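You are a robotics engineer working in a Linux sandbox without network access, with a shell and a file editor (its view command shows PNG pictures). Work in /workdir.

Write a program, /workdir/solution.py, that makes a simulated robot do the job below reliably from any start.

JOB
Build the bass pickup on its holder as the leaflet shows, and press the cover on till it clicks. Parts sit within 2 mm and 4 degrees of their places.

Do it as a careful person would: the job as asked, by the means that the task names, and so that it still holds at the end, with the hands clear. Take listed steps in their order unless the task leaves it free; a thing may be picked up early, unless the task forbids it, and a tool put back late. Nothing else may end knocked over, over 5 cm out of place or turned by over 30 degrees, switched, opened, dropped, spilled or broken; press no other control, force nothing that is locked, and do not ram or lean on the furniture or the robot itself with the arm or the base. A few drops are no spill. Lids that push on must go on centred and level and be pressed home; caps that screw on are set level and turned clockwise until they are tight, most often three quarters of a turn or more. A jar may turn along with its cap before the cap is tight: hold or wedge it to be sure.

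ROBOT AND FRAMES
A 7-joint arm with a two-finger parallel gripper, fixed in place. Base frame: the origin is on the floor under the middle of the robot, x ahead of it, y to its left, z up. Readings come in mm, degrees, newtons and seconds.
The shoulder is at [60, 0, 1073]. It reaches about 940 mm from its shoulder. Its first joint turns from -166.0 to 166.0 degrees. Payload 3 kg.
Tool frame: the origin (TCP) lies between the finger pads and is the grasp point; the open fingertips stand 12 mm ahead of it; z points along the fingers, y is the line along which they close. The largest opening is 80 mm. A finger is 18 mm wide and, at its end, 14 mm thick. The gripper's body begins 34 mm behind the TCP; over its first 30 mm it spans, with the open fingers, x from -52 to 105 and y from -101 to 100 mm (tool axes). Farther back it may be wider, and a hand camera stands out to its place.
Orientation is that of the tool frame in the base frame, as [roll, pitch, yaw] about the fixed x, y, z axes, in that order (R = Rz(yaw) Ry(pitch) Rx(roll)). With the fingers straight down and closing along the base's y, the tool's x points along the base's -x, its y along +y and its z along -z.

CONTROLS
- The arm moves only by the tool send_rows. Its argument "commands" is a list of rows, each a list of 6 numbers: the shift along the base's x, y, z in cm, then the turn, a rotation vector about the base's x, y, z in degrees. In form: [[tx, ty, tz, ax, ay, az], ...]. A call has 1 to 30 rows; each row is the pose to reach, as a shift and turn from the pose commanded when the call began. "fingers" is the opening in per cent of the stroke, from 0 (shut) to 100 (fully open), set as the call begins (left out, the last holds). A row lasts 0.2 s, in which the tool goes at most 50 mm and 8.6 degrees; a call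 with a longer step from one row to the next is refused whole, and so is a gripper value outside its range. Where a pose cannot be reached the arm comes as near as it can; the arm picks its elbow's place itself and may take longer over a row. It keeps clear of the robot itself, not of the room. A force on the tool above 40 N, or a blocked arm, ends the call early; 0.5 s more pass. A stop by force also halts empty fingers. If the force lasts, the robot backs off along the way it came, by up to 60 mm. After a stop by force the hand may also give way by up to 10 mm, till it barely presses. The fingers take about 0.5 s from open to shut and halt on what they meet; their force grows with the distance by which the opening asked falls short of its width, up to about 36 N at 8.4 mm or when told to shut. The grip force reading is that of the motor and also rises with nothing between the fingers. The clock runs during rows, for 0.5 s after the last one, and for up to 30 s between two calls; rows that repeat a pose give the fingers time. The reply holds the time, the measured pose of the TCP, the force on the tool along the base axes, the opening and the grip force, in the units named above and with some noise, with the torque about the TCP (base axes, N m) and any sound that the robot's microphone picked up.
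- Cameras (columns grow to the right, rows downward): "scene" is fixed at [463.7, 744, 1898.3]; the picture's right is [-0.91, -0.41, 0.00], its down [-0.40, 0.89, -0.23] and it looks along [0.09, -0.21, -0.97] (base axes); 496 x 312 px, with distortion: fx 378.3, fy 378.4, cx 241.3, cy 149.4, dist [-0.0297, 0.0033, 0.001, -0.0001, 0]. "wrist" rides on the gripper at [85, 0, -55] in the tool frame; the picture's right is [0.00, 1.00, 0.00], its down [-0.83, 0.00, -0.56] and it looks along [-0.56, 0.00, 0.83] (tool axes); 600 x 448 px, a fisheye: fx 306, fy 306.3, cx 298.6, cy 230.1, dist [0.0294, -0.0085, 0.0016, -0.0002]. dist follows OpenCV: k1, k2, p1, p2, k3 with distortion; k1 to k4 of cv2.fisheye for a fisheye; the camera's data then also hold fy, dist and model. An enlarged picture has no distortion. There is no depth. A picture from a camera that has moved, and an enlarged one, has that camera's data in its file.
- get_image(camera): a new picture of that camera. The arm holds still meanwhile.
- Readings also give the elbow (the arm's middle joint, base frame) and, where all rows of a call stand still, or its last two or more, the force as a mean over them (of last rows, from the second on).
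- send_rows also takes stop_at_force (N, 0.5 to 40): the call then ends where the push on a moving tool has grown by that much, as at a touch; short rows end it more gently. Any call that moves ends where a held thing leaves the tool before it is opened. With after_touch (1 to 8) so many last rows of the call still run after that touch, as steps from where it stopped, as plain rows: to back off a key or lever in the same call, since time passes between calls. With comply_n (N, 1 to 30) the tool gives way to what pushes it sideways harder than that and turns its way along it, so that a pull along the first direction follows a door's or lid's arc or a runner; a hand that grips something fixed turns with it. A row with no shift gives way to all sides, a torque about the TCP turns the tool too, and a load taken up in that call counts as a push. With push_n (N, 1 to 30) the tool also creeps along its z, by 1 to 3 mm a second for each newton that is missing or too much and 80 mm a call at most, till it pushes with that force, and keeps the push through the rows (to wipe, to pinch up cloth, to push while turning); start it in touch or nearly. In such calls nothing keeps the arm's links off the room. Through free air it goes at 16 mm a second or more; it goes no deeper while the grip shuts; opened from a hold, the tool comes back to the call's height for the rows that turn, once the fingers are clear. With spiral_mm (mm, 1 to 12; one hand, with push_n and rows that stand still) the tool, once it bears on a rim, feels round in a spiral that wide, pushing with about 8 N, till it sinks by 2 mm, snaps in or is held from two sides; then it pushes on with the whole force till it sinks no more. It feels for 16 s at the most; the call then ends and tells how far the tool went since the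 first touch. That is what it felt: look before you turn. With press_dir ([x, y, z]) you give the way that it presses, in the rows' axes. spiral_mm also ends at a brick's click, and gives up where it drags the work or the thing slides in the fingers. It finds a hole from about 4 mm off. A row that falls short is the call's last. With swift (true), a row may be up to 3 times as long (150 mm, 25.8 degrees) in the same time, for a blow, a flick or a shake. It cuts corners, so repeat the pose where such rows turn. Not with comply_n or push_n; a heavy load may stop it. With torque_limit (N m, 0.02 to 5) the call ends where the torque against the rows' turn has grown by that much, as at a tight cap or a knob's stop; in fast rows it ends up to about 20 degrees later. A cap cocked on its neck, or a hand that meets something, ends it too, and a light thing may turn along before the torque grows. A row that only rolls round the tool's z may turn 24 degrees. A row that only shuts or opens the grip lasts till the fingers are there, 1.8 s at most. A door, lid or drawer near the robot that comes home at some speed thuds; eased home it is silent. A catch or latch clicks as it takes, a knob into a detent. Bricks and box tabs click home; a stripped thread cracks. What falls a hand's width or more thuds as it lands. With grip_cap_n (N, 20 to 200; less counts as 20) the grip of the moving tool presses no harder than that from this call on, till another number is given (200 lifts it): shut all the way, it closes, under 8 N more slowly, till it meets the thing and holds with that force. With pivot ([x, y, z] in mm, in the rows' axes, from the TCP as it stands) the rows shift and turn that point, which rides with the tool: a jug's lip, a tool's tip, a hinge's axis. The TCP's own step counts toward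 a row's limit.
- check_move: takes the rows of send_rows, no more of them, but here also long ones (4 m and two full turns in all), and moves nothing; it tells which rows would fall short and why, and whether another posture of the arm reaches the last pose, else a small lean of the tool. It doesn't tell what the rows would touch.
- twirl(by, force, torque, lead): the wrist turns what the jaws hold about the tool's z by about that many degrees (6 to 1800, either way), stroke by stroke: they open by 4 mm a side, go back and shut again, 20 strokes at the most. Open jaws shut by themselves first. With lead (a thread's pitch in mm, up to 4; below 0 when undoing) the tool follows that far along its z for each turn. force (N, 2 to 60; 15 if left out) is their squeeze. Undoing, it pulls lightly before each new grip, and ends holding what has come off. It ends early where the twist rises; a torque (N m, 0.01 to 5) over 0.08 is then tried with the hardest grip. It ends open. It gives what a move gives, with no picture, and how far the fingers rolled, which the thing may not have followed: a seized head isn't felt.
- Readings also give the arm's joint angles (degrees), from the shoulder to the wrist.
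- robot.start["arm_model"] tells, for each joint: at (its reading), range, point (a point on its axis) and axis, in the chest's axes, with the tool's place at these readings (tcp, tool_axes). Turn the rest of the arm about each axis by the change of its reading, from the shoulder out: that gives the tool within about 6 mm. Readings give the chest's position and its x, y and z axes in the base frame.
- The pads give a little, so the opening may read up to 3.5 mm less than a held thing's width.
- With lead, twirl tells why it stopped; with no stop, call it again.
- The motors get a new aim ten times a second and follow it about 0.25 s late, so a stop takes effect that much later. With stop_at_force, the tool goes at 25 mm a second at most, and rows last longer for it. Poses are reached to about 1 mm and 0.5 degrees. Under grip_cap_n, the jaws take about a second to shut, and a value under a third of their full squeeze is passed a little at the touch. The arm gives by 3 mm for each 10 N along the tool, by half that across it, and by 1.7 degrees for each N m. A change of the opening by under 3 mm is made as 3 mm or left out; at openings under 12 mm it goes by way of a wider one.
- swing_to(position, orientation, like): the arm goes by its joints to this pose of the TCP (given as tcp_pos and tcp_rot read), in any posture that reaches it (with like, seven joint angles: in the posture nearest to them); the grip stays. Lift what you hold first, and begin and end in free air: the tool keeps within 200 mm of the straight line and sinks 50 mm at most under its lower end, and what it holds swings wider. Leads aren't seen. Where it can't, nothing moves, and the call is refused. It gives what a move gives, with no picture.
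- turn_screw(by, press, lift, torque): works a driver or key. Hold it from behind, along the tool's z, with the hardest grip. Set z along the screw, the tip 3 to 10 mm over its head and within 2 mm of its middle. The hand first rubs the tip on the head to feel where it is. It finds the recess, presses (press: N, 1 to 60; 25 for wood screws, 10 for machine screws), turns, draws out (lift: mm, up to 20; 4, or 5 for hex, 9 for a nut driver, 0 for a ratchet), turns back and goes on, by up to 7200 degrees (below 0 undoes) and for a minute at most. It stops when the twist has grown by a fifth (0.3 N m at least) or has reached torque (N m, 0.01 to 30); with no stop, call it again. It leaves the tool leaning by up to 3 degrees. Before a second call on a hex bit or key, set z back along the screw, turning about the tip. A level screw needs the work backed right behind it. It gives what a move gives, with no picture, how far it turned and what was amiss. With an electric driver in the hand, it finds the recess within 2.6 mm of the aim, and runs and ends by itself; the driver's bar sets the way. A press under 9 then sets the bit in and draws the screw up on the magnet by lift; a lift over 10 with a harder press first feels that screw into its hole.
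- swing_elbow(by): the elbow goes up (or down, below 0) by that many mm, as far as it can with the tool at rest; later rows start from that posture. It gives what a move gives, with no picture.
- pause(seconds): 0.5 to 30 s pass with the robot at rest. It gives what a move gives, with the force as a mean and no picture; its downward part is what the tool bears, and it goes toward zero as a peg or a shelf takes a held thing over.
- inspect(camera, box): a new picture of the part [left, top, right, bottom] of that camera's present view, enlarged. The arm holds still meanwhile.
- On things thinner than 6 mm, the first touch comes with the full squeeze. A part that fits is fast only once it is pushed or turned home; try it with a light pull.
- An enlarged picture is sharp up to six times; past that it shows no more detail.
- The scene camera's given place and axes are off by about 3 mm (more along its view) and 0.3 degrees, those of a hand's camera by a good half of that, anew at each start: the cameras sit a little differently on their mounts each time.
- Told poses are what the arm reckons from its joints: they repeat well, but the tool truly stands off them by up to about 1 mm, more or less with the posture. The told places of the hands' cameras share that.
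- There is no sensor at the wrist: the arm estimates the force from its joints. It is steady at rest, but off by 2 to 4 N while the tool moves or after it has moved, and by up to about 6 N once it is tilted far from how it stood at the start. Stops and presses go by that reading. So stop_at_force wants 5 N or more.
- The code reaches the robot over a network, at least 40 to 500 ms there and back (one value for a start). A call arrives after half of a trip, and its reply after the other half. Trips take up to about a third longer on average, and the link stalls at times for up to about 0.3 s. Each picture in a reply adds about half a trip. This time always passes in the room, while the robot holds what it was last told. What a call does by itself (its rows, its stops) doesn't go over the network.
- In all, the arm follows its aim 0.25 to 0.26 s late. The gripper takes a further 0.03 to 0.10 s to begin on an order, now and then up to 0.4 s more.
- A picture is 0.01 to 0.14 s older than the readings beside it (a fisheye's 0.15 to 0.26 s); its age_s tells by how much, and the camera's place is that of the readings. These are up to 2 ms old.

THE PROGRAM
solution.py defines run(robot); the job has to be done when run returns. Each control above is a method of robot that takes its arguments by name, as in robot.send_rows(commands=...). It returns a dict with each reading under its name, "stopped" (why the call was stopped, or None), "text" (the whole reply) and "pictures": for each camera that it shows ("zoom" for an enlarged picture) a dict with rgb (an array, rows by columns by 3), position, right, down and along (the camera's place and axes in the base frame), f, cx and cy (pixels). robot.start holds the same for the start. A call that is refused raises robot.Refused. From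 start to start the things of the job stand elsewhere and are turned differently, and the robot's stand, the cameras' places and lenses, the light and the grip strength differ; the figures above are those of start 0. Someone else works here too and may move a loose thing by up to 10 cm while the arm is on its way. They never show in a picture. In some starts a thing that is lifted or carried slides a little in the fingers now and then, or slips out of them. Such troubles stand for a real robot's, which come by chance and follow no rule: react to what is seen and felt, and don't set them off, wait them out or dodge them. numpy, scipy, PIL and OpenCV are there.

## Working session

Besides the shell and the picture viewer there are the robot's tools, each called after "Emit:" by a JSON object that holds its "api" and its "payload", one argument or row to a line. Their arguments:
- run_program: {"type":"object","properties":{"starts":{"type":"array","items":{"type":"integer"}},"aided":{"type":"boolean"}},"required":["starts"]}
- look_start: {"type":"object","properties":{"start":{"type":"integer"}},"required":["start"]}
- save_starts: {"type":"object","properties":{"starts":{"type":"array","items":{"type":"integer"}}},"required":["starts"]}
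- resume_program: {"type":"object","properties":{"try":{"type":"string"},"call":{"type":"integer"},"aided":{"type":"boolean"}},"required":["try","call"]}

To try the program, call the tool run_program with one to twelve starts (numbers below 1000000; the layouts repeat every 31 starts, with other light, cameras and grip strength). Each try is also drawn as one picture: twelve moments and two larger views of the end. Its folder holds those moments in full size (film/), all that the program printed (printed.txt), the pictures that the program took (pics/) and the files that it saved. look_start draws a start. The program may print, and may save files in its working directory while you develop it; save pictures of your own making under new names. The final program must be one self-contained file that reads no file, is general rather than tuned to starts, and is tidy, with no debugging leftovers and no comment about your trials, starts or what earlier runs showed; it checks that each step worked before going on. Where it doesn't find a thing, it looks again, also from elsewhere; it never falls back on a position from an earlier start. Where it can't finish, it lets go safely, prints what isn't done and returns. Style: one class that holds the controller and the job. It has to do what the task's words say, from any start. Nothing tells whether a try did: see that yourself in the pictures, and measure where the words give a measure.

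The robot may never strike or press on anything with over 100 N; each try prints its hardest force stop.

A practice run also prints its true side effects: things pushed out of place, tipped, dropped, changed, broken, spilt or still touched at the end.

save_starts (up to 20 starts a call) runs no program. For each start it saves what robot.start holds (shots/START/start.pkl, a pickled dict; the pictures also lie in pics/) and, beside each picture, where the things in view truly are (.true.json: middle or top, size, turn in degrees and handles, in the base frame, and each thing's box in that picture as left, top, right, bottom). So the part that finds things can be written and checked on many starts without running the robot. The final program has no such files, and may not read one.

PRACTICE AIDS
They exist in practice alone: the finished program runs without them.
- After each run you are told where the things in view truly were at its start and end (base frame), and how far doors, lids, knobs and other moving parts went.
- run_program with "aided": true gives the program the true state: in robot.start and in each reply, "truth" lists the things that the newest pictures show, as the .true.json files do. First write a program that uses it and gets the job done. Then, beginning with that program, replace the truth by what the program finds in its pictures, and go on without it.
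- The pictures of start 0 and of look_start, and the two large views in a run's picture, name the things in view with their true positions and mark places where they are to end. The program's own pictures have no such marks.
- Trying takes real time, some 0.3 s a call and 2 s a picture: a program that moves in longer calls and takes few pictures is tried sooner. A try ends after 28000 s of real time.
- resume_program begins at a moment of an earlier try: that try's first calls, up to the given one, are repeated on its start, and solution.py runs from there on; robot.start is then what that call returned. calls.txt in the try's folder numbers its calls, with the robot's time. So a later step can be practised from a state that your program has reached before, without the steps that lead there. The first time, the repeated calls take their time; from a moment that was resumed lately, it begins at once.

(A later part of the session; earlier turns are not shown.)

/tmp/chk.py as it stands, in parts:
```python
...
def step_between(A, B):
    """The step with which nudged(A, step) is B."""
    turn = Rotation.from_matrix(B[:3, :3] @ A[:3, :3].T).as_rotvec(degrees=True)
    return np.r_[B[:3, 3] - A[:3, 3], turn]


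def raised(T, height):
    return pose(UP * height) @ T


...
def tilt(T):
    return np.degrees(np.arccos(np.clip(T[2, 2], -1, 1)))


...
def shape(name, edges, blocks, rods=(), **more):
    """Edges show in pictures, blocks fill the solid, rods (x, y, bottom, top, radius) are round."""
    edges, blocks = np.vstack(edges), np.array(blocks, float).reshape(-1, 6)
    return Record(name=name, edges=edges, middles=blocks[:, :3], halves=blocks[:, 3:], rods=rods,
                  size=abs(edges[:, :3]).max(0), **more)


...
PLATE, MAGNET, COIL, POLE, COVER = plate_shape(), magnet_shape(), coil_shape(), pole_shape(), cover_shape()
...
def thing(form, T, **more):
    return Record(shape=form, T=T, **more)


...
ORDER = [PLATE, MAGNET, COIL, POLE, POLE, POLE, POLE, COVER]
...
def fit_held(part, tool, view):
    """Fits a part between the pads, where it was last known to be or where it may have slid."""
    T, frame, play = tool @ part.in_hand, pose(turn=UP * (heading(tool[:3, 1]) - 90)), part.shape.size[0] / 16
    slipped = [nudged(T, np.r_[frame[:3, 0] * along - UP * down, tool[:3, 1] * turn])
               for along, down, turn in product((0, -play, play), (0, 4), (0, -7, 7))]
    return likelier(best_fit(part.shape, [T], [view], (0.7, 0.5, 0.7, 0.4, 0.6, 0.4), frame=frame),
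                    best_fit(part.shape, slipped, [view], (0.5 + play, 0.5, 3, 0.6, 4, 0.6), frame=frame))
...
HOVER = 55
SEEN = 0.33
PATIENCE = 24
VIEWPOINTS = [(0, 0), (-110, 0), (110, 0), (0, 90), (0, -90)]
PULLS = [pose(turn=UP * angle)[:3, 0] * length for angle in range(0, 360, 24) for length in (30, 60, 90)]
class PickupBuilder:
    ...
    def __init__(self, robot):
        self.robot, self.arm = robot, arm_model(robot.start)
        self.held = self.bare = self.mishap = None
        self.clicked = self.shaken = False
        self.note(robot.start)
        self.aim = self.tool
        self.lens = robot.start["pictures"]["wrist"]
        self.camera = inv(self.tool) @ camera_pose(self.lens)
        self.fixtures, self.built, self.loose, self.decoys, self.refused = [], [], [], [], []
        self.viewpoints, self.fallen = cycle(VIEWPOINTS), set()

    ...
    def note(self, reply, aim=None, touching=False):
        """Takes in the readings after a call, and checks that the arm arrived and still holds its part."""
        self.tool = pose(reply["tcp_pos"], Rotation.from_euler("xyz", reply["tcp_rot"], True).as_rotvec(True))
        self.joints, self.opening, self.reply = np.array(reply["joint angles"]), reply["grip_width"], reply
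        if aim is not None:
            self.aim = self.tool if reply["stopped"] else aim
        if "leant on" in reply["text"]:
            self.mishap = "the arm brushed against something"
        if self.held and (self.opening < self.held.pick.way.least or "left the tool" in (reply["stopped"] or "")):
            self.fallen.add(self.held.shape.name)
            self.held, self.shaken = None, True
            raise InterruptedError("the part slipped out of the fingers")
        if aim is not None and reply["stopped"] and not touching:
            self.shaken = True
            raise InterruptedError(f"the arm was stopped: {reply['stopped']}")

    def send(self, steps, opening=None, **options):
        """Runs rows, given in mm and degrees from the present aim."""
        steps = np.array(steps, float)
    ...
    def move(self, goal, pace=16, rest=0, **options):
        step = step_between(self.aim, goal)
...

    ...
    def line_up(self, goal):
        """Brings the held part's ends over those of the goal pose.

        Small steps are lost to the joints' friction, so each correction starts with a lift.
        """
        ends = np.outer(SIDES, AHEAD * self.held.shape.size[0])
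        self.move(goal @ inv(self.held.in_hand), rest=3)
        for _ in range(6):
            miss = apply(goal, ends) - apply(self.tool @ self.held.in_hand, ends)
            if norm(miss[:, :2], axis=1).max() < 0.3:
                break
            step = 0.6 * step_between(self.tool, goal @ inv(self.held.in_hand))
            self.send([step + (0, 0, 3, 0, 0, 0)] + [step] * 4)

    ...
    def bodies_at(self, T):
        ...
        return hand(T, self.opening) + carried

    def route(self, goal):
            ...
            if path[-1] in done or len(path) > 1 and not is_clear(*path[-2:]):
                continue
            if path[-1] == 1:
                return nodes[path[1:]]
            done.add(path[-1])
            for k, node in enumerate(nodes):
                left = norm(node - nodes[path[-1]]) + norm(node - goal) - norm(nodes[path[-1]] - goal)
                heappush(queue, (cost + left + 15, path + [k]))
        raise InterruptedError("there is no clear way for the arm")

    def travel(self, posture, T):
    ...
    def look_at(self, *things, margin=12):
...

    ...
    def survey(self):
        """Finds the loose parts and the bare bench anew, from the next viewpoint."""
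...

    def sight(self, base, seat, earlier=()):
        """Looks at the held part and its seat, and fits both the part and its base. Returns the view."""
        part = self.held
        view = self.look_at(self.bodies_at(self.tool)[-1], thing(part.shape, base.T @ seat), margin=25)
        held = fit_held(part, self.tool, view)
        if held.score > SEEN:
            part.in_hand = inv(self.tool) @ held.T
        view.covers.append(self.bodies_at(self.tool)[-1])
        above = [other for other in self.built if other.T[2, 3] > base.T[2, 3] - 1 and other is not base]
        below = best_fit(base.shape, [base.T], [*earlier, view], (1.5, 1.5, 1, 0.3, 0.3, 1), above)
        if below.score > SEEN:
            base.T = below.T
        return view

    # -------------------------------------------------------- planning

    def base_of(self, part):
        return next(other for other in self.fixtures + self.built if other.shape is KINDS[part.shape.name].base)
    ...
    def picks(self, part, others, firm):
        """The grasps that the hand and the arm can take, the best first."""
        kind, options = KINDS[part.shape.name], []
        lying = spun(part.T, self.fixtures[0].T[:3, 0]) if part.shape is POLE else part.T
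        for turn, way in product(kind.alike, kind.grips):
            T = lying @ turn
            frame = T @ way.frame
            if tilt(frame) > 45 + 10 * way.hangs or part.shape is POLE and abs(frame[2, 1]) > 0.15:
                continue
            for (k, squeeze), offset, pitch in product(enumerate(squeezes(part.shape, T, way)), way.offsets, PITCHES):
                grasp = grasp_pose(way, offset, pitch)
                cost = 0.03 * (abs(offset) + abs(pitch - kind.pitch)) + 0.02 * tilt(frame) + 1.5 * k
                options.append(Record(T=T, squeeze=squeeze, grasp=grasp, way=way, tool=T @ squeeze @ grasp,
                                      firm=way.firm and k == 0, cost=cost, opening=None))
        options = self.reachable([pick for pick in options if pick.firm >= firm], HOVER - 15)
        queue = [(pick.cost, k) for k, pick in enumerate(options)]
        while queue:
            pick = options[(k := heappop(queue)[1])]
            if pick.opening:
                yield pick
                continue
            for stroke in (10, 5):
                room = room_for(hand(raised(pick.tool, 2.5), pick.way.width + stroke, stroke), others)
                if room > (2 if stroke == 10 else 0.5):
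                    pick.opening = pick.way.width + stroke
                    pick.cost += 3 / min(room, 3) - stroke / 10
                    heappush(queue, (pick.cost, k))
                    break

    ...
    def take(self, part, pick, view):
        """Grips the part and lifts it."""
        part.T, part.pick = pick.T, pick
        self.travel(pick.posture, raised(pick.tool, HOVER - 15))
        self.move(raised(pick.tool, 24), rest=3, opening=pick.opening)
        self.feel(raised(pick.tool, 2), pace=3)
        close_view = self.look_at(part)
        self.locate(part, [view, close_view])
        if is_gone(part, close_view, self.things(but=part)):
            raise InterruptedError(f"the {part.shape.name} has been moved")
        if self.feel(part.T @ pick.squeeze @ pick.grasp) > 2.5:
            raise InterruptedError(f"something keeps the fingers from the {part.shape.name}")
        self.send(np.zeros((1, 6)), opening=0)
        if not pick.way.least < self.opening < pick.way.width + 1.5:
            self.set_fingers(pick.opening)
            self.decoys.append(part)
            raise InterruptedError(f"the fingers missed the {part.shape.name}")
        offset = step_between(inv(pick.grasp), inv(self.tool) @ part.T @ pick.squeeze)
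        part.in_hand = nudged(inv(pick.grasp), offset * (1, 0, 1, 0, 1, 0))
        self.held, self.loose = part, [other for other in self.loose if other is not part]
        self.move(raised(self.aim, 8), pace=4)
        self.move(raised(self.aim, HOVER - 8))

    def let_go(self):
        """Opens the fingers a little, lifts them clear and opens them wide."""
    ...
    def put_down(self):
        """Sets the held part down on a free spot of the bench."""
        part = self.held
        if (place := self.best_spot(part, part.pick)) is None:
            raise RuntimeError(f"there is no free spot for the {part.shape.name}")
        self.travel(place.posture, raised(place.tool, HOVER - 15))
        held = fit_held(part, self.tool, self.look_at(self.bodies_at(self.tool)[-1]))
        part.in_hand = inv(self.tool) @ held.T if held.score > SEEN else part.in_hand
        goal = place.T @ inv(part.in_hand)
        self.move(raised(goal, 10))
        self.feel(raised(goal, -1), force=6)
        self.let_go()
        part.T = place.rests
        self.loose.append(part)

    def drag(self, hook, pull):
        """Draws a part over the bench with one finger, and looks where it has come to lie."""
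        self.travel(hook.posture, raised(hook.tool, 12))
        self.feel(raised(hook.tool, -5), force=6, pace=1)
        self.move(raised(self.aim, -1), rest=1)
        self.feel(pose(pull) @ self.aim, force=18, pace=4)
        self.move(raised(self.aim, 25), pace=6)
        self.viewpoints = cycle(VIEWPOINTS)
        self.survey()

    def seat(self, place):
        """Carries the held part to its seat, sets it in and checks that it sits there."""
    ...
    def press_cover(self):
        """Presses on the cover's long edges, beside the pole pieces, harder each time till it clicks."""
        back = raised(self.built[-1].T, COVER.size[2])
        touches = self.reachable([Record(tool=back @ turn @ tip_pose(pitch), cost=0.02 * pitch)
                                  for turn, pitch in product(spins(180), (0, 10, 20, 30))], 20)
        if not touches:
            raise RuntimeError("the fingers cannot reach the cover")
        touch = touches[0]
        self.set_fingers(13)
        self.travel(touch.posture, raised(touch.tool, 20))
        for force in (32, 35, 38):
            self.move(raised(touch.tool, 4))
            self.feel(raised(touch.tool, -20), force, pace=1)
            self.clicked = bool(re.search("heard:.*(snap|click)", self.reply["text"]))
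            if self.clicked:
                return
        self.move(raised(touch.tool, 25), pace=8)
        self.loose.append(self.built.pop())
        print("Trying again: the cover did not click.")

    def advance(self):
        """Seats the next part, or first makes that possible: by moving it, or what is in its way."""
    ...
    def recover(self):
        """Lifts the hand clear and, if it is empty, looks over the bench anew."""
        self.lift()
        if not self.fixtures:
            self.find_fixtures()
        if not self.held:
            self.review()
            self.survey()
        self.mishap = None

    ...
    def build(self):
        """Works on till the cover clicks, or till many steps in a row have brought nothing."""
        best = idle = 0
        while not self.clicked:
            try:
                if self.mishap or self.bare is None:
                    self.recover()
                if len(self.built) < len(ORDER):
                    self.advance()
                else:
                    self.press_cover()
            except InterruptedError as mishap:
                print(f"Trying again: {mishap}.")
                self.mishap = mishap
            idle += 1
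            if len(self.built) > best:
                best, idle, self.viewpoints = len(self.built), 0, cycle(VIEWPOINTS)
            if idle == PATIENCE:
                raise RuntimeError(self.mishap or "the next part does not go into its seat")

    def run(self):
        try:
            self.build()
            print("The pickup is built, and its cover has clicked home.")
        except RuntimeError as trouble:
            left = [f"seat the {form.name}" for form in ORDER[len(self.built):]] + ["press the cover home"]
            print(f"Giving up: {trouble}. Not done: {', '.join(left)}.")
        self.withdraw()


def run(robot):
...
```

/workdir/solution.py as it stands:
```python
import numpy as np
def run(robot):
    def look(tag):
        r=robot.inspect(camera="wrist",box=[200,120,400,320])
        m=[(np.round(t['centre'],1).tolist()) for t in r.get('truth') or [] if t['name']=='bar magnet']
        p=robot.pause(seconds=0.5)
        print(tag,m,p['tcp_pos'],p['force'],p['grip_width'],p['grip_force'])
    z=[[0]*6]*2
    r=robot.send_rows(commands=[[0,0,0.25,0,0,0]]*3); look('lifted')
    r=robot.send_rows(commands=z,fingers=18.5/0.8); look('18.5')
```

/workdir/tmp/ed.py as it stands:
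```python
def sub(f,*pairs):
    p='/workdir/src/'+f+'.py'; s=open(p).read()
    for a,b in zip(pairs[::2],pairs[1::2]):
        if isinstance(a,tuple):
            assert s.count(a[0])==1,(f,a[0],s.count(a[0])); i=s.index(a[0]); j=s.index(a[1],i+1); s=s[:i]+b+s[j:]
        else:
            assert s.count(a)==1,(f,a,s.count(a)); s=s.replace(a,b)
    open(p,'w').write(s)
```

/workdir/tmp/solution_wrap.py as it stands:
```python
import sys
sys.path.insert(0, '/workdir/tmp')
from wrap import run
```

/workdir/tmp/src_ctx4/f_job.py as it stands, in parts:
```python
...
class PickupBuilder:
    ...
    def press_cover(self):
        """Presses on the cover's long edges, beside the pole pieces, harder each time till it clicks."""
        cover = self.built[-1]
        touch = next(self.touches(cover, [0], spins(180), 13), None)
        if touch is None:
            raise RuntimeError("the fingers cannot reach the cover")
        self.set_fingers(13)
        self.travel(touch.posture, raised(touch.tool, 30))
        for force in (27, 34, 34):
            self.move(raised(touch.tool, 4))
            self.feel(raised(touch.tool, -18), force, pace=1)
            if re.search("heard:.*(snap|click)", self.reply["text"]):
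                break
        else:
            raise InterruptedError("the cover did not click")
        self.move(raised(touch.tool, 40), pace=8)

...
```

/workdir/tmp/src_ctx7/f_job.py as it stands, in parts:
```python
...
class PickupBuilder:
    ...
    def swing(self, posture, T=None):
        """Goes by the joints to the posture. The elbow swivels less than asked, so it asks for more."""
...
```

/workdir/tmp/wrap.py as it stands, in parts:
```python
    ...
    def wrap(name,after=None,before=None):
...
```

```bash
cd /workdir/tmp; cat > e3.py <<'EOF'
from ed import sub
sub('f_job',
'''SEEN = 0.33
PATIENCE = 24
''','''SEEN, GLIMPSED = 0.33, 0.25
PATIENCE, MOST_STEPS = 24, 90
''',
'''        self.fixtures, self.built, self.loose, self.decoys, self.refused = [], [], [], [], []
''','''        self.fixtures, self.built, self.loose = [], [], []
        self.decoys, self.refused, self.balked = [], [], []
''',
'''            step = 0.6 * step_between(self.tool, goal @ inv(self.held.in_hand))
''','''            step = 0.6 * step_between(self.tool, goal @ inv(self.held.in_hand)) * (1, 1, 0, 1, 1, 1)
''',
'''        raise InterruptedError("there is no clear way for the arm")
''','''        self.refused.append(goal)
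        raise InterruptedError("there is no clear way for the arm")
''',
('''    def sight(self, base, seat, earlier=()):''','''        view.covers.append(self.bodies_at'''),
'''    def check_hold(self, view=None):
        """Notes how the part lies in the fingers. If it has swung there, or is not made out, it is to be taken anew."""
        part, pick = self.held, self.held.pick
        held = fit_held(part, self.tool, view or self.look_at(self.bodies_at(self.tool)[-1]))
        if held.score > GLIMPSED:
            part.in_hand = inv(self.tool) @ held.T
        if norm(step_between(pick.grasp, inv(part.in_hand))[3:]) > 12 or pick.firm and held.score <= GLIMPSED:
            pick.grasp, pick.firm, self.shaken = inv(part.in_hand), False, True
            raise InterruptedError(f"the {part.shape.name} has slid in the fingers")

    def sight(self, base, seat, earlier=()):
        """Looks at the held part and its seat, and fits both the part and its base. Returns the view."""
        view = self.look_at(self.bodies_at(self.tool)[-1], thing(self.held.shape, base.T @ seat), margin=25)
        self.check_hold(view)
''',
'''            base.T = below.T
        return view
''','''            base.T = below.T
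        if below.score < GLIMPSED and not earlier:
            self.held.pick.firm, self.shaken = False, True
            raise InterruptedError(f"the {base.shape.name} is not where it was")
        return view
''',
'''                cost = 0.03 * (abs(offset) + abs(pitch - kind.pitch)) + 0.02 * tilt(frame) + 1.5 * k
                options.append(Record(T=T, squeeze=squeeze, grasp=grasp, way=way, tool=T @ squeeze @ grasp,
                                      firm=way.firm and k == 0, cost=cost, opening=None))
''','''                tool = T @ squeeze @ grasp
                flaws = k + 2 * sum(old.way is way and norm((old.tool - tool)[:3, 3]) < 10 for old in self.balked)
                cost = 0.03 * (abs(offset) + abs(pitch - kind.pitch)) + 0.02 * tilt(frame) + 1.5 * flaws
                options.append(Record(T=T, squeeze=squeeze, grasp=grasp, way=way, tool=tool,
                                      firm=way.firm and not flaws, cost=cost, opening=None))
''',
'''        """Grips the part and lifts it."""''','''        """Grips the part, lifts it and checks how it is held."""''',
'''> 2.5:
            raise InterruptedError(f"something keeps''','''> 2.5:
            self.balked.append(pick)
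            raise InterruptedError(f"something keeps''',
'''        self.move(raised(self.aim, HOVER - 8))
''','''        self.move(raised(self.aim, HOVER - 8))
        self.check_hold()
''',
'''        held = fit_held(part, self.tool, self.look_at(self.bodies_at(self.tool)[-1]))
        part.in_hand = inv(self.tool) @ held.T if held.score > SEEN else part.in_hand
''','''        self.check_hold()
''',
'''            self.shaken = True
            self.move(raised(self.aim, 30), pace=8)
            self.put_down()
            raise InterruptedError(f"the {part.shape.name} does not go into its seat")
''','''            part.pick.firm, self.shaken = False, True
            raise InterruptedError(f"the {part.shape.name} does not go into its seat")
        if part.shape is MAGNET:  # fingertips that scrape the baseplate as they open can flick it out
            self.move(raised(self.aim, 2.5), rest=2)
''',
'''        """Lifts the hand clear and, if it is empty, looks over the bench anew."""''',
'''        """Lifts the hand clear and, once it is empty, looks over the work anew."""''',
'''            self.survey()
        self.mishap = None
''','''            self.survey()
            self.mishap = None
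''',
('''        """Works on till the cover clicks''','''    def run(self):'''),
'''        """Works on till the cover clicks, or till many steps in a row have brought nothing."""
        idle = 0
        for _ in range(MOST_STEPS):
            count = len(self.built)
            try:
                if self.mishap or self.bare is None:
                    self.recover()
                if len(self.built) < len(ORDER):
                    self.advance()
                elif self.press_cover():
                    return
            except InterruptedError as mishap:
                print(f"Trying again: {mishap}.")
                self.mishap = mishap
            idle += 1
            if len(self.built) > count:
                idle, self.viewpoints = 0, cycle(VIEWPOINTS)
            if idle == PATIENCE:
                break
        raise RuntimeError(self.mishap or "the next part does not go into its seat")

''',
'''        self.clicked = self.shaken = False
''','''        self.shaken = False
''',
'''harder each time till it clicks."""''','''harder each time. Returns whether it clicked."""''',
'''            self.clicked = bool(re.search("heard:.*(snap|click)", self.reply["text"]))
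            if self.clicked:
                return
''','''            if re.search("heard:.*(snap|click)", self.reply["text"]):
                return True
''',
'''        print("Trying again: the cover did not click.")
''','''        print("Trying again: the cover did not click.")
        return False
''')
EOF
python e3.py; cat ../src/*.py > /tmp/chk.py; python -c "import ast;ast.parse(open('/tmp/chk.py').read())"; awk 'length>120' /tmp/chk.py; grep -n "clicked" /tmp/chk.py; sleep 200; cat t30.out; grep -h -B6 -A3 "force on the tool.*40\|stop.*F \[.*[3-4][0-9]\.[0-9]\]" ../runs/045_start250/log.txt | tail -14 | cut -c1-170
```

```text
1557:        """Presses on the cover's long edges, beside the pole pieces, harder each time. Returns whether it clicked."""
1648:            print("The pickup is built, and its cover has clicked home.")
485  fit#54 _fit coil v[52, 53] 0.28 [515.2 461.7 930.4 h179.9 t0.2] d [-0.  0.  0. -0.  0. -0.] E [-0.2  0.3  0.2]
491   lined [-0.09, 0.04, -0.15, 0.27, 0.22, 0.29] calls 3
495   feel left 1.3 F [ 0.5 -0.1  4.7]
500  fit#55 rest cove v[54] 0.43 [516.0 461.8 924.7 h-179.7 t0.1] d [-0.8 -0.1  0.3  0.2 -0.   0.4] E [ 0.  -0.8 -0.6]
500 SITS cover True
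504   swing [516.0 461.8 980.1 h-179.7 t180.0] [ 63  24 -20 101   9  56  39] off [-1.  1.] room [50. 50.]
505   stop [516.4 462.9 959.4] F [1.4 0.8 1.7] w 12.8 row 19: the force on the tool passed its limit at 40 N (the readings a heard: snap
509   feel left 19.3 F [1.4 0.8 1.7]
509 !! The pickup is built, and its cover has clicked home.
512 !! built 8 real 1318s cpu 185s views 55
```

```bash
cd /workdir; sleep 100; cat tmp/t30.out; pgrep -f t30.py | wc -l; cp tmp/solution_wrap.py solution.py; python - <<'EOF'
import re
s=open('/workdir/tmp/wrap.py').read()
print('clicked' in s)
EOF
```

```text
612 275.63395142555237
036_start215 9 magnet 0.3 0.45 14.8 9.2 24.4 24.4
044_start227 4 baseplate 0.47 0.52 4.2 2.7 4.2 8.2
044_start224 4 baseplate 0.21 0.36 15.4 4.6 16.6 16.0
044_start218 4 baseplate 0.17 0.32 19.0 6.0 30.9 23.9
0
False
```

```bash
cd /workdir; for f in runs/044_*/log.txt; do echo $f; grep -A8 "put_down" $f | grep "held\|feel\|put_down" | cut -c1-150; done; cat tmp/dropper.py
```

```text
runs/044_start218/log.txt
158 !! put_down baseplate
167  fit#4 held base v[17] 0.17 [883.0 -94.3 980.6 h125.2 t45.2] d [-0.3  0.   0.1 -0.  -5.1  4.9] E [19.  -0.7 -0.7]
170   feel left 0.4 F [ 0.6  0.2 -1.1]
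255 !! put_down coil
262  fit#8 held coil v[23] 0.67 [823.5 -6.5 980.9 h-84.9 t90.0] d [-0.1 -0.1  0.2  0.1 -0.  -0. ] E [-0.8 -0.8 -0.1]
265   feel left -0.3 F [ 0.1  1.1 -1.1]
337 !! put_down coil
347  fit#11 held coil v[31] 0.62 [803.5 -168.5 973.5 h-4.9 t50.0] d [ 0.  -0.6  0.9  0.1 -0.2 -0.1] E [-1.9 -0.8  0.8]
runs/044_start220/log.txt
154 !! put_down baseplate
161  fit#4 held base v[17] 0.22 [690.4 532.0 981.3 h169.4 t44.8] d [-0.  0. -0. -0. -5.  5.] E [10.4  0.7  0. ]
165   feel left 0.4 F [-0.6  0.   3. ]
252 !! put_down coil
261  fit#8 held coil v[23] 0.66 [616.9 499.1 982.3 h-40.2 t89.9] d [-0.2  0.2 -0.3  0.   0.1  0. ] E [-0.3  0.5  0.3]
265   feel left -0.2 F [ 1.  -1.5  2.1]
344 !! put_down coil
354  fit#11 held coil v[31] 0.62 [613.5 477.3 974.8 h121.6 t50.3] d [-1.8 -0.1  1.6  0.  -0.7 -0. ] E [-1.2 -0.3  1.1]
358   feel left 1.9 F [-0.6 -1.8  7.7]
681 !! put_down cover
690  fit#21 held cove v[58] 0.66 [671.1 442.9 984.5 h82.3 t91.9] d [-1.3 -0.4 -0.2 -0.2 -1.8  0.1] E [-0.6 -0.   0.1]
694   feel left -0.3 F [ 0.9 -3.8  2.5]
749 !! put_down cover
766  fit#24 held cove v[62] 0.77 [679.2 431.6 977.8 h79.7 t55.3] d [-0.3  0.1 -0.6  0.3 -0.2  0.1] E [-0.9 -0.2 -0.5]
runs/044_start224/log.txt
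147 !! put_down baseplate
155  fit#4 held base v[17] 0.21 [662.1 544.4 978.3 h-159.3 t45.2] d [ 3.7 -0.  -2.6  0.1 -0.9 -0. ] E [15.3  0.2 -2. ]
158   feel left 0.7 F [1.1 1.9 3.6]
252 !! put_down coil
260  fit#8 held coil v[23] 0.70 [612.9 361.4 980.7 h-119.9 t89.9] d [ 0.1  0.3  0.1  0.2 -0.1  0. ] E [-0.1  0.2  0.7]
264   feel left -0.0 F [ 0.   0.  -1.5]
330 !! put_down coil
333  fit#11 held coil v[31] 0.52 [597.6 388.5 953.1 h-80.2 t90.0] d [-0.1  0.1  0.1 -0.  -0.  -0.2] E [-0.4 -0.  -0.9]
336   feel left 0.2 F [ 0.7 -1.1 -1.1]
383 !! put_down coil
390  fit#14 held coil v[35] 0.58 [677.2 430.2 974.8 h80.3 t55.8] d [ 0.7  0.  -0.2  0.7 -0.3  0. ] E [-1.2  0.1 -0.4]
394   feel left 1.1 F [-0.3  1.2  1.9]
runs/044_start227/log.txt
130 !! put_down baseplate
138  fit#4 held base v[17] 0.47 [421.8 438.1 981.7 h176.8 t44.8] d [ 4.9  0.2  0.9  0.1 -1.8  5. ] E [-3.9  0.5  1.4]
141   feel left 0.8 F [2.4 2.5 4.7]
226 !! put_down coil
235  fit#8 held coil v[23] 0.74 [580.3 447.8 980.8 h-69.4 t90.5] d [ 1.7 -0.5  0.3 -0.2  0.6 -0.2] E [-0.5 -1.4  0.7]
238   feel left 0.3 F [0.2 2.5 1. ]
379 !! put_down coil
385  fit#13 held coil v[43] 0.53 [425.0 517.1 973.1 h-150.1 t50.2] d [ 0.1  0.2 -0.5  0.1  0.   0. ] E [-1.5  0.3  0.4]
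388   feel left 0.9 F [1.7 1.7 4.7]
# dev hook: drops parts aslant before the job, so that they tip over
import numpy as np
def make(plan):
  def hook(G,B,wrap,say,P):
    globals().update({k:v for k,v in G.items() if not k.startswith('__')})
    def drop(s,form,mode):
        part=max((p for p in s.loose if p.shape is form),key=lambda p:p.score)
        view,_=s.examine(part)
        picks=list(islice(s.picks(part,s.things(but=part),True),150))
        if not picks:
            if not (pick:=s.plan_moving(part)): G['print']('cannot drop'); return
            s.take(part,pick,view); s.put_down(); view,_=s.examine(part)
            picks=list(islice(s.picks(part,s.things(but=part),True),150))
        pitch=lambda p:np.degrees(np.arctan2(p.grasp[2,0],-p.grasp[2,2]))
        pick=min(picks,key=lambda p:p.cost+(0.1*pitch(p) if mode=='over' else 0))
        s.take(part,pick,view)
        area,others,opts=s.work_area()@pose(UP*-BENCH),s.things(),[]
        tools=[DOWN@pose(turn=LEFT*(pitch(pick)+a)) for a in (108,115)] if mode=='over' else [pose(turn=AHEAD*r)@DOWN@pose(turn=LEFT*pitch(pick)) for r in (62,-62)]
        for tool in tools:
            T=grounded(form,tool@inv(part.in_hand)); T=raised(T,max(8,8-room_for(hand(T@inv(part.in_hand),80),[])))
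            low=min(lowest(b) for b in hand(T@inv(part.in_hand),80)); T=raised(T,max(0,BENCH+12-low))
            for x,y,turn in product(range(-100,181,28),range(-100,101,25),range(0,360,40)):
                spot=area@pose((x,y,0),UP*turn); body=thing(form,spot@grounded(form,np.eye(4)))
                if s.is_bare(body) and (room:=gap(body,others,40))>15:
                    opts.append(Record(tool=spot@T@inv(part.in_hand),cost=0.004*s.range_of(spot)-0.1*room))
        for o in s.reachable(opts,0,15):
            if room_for(hand(o.tool,80),others)>10 and abs(o.posture[5])>25:
                try: s.travel(o.posture,o.tool)
                except InterruptedError as e: G['print']('no way',e); continue
                s.held=None; s.fallen.add(form.name); s.set_fingers(80); s.move(raised(s.aim,60),pace=10); G['print']('dropped',form.name,mode); break
        else: G['print']('cannot drop'); s.put_down()
        s.recover()
    def tip(s,form,stance):
        kind=KINDS[form.name]; old=kind.grips
        part=max((p for p in s.loose if p.shape is form),key=lambda p:p.score)
        view,_=s.examine(part)
        kind.grips=[{'coil':end_grip(25,30,0.8,13.8,np.eye(4),stance),'cover':end_grip(30.8,32,6,23,np.eye(4),stance)}[form.name]]
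        s.grasp_cost=lambda part,T: 0 if tilt(T)>45 else 12
        try:
            pick=s.plan_moving(part)
            if not pick: G['print']('cannot tip',form.name); return
            s.take(part,pick,view); s.put_down(); s.fallen.add(form.name)
        finally:
            kind.grips=old; del s.grasp_cost
        s.recover()
    def right(s,form):
        for k in range(6):
            try:
                parts=[p for p in s.loose if p.shape is form]
                if not parts: raise InterruptedError('not found')
                part=max(parts,key=lambda p:p.score)
                s.locate(part,views:=s.behold(part),True)
                if is_upright(form,part.T): G['print']('UPRIGHT',form.name,k); return
                pick=s.plan_moving(part); say('pick',pick and (P(pick.tool),setting_down(form,pick).cost))
                if not pick: G['print']('no pick'); return
                s.take(part,pick,views[-1]); s.put_down()
            except InterruptedError as e: G['print']('again',e); s.recover()
    build=B.build
    def new_build(s):
        s.recover()
        for form,mode in plan(G,s):
            try: (drop if isinstance(mode,str) else tip)(s,form,mode); form.name in s.fallen and right(s,form)
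            except InterruptedError as e: G['print']('tip failed',e); s.recover()
        say('TIPPED')
    B.build=new_build
  return hook
```

```bash
cd /workdir/tmp; cat > e4.py <<'EOF'
from ed import sub
sub('f_job',
'''        """Notes how the part lies in the fingers. If it has swung there, or is not made out, it is to be taken anew."""
        part, pick = self.held, self.held.pick
''','''        """Notes how the part lies in the fingers. If it has swung there, or is not made out, it is to be taken anew.

        Only a part that hangs by one end is free to swing.
        """
        part, pick = self.held, self.held.pick
        if pick.way.hangs:
            return
''')
EOF
python e4.py; cd ..; cat src/*.py > /tmp/chk.py; python -m pyflakes /tmp/chk.py 2>&1 | head; awk 'length>120' /tmp/chk.py; rm -rf tmp/src_ctx11b; cp -r src tmp/src_ctx11b
```

```text
python3.13: No module named pyflakes
```

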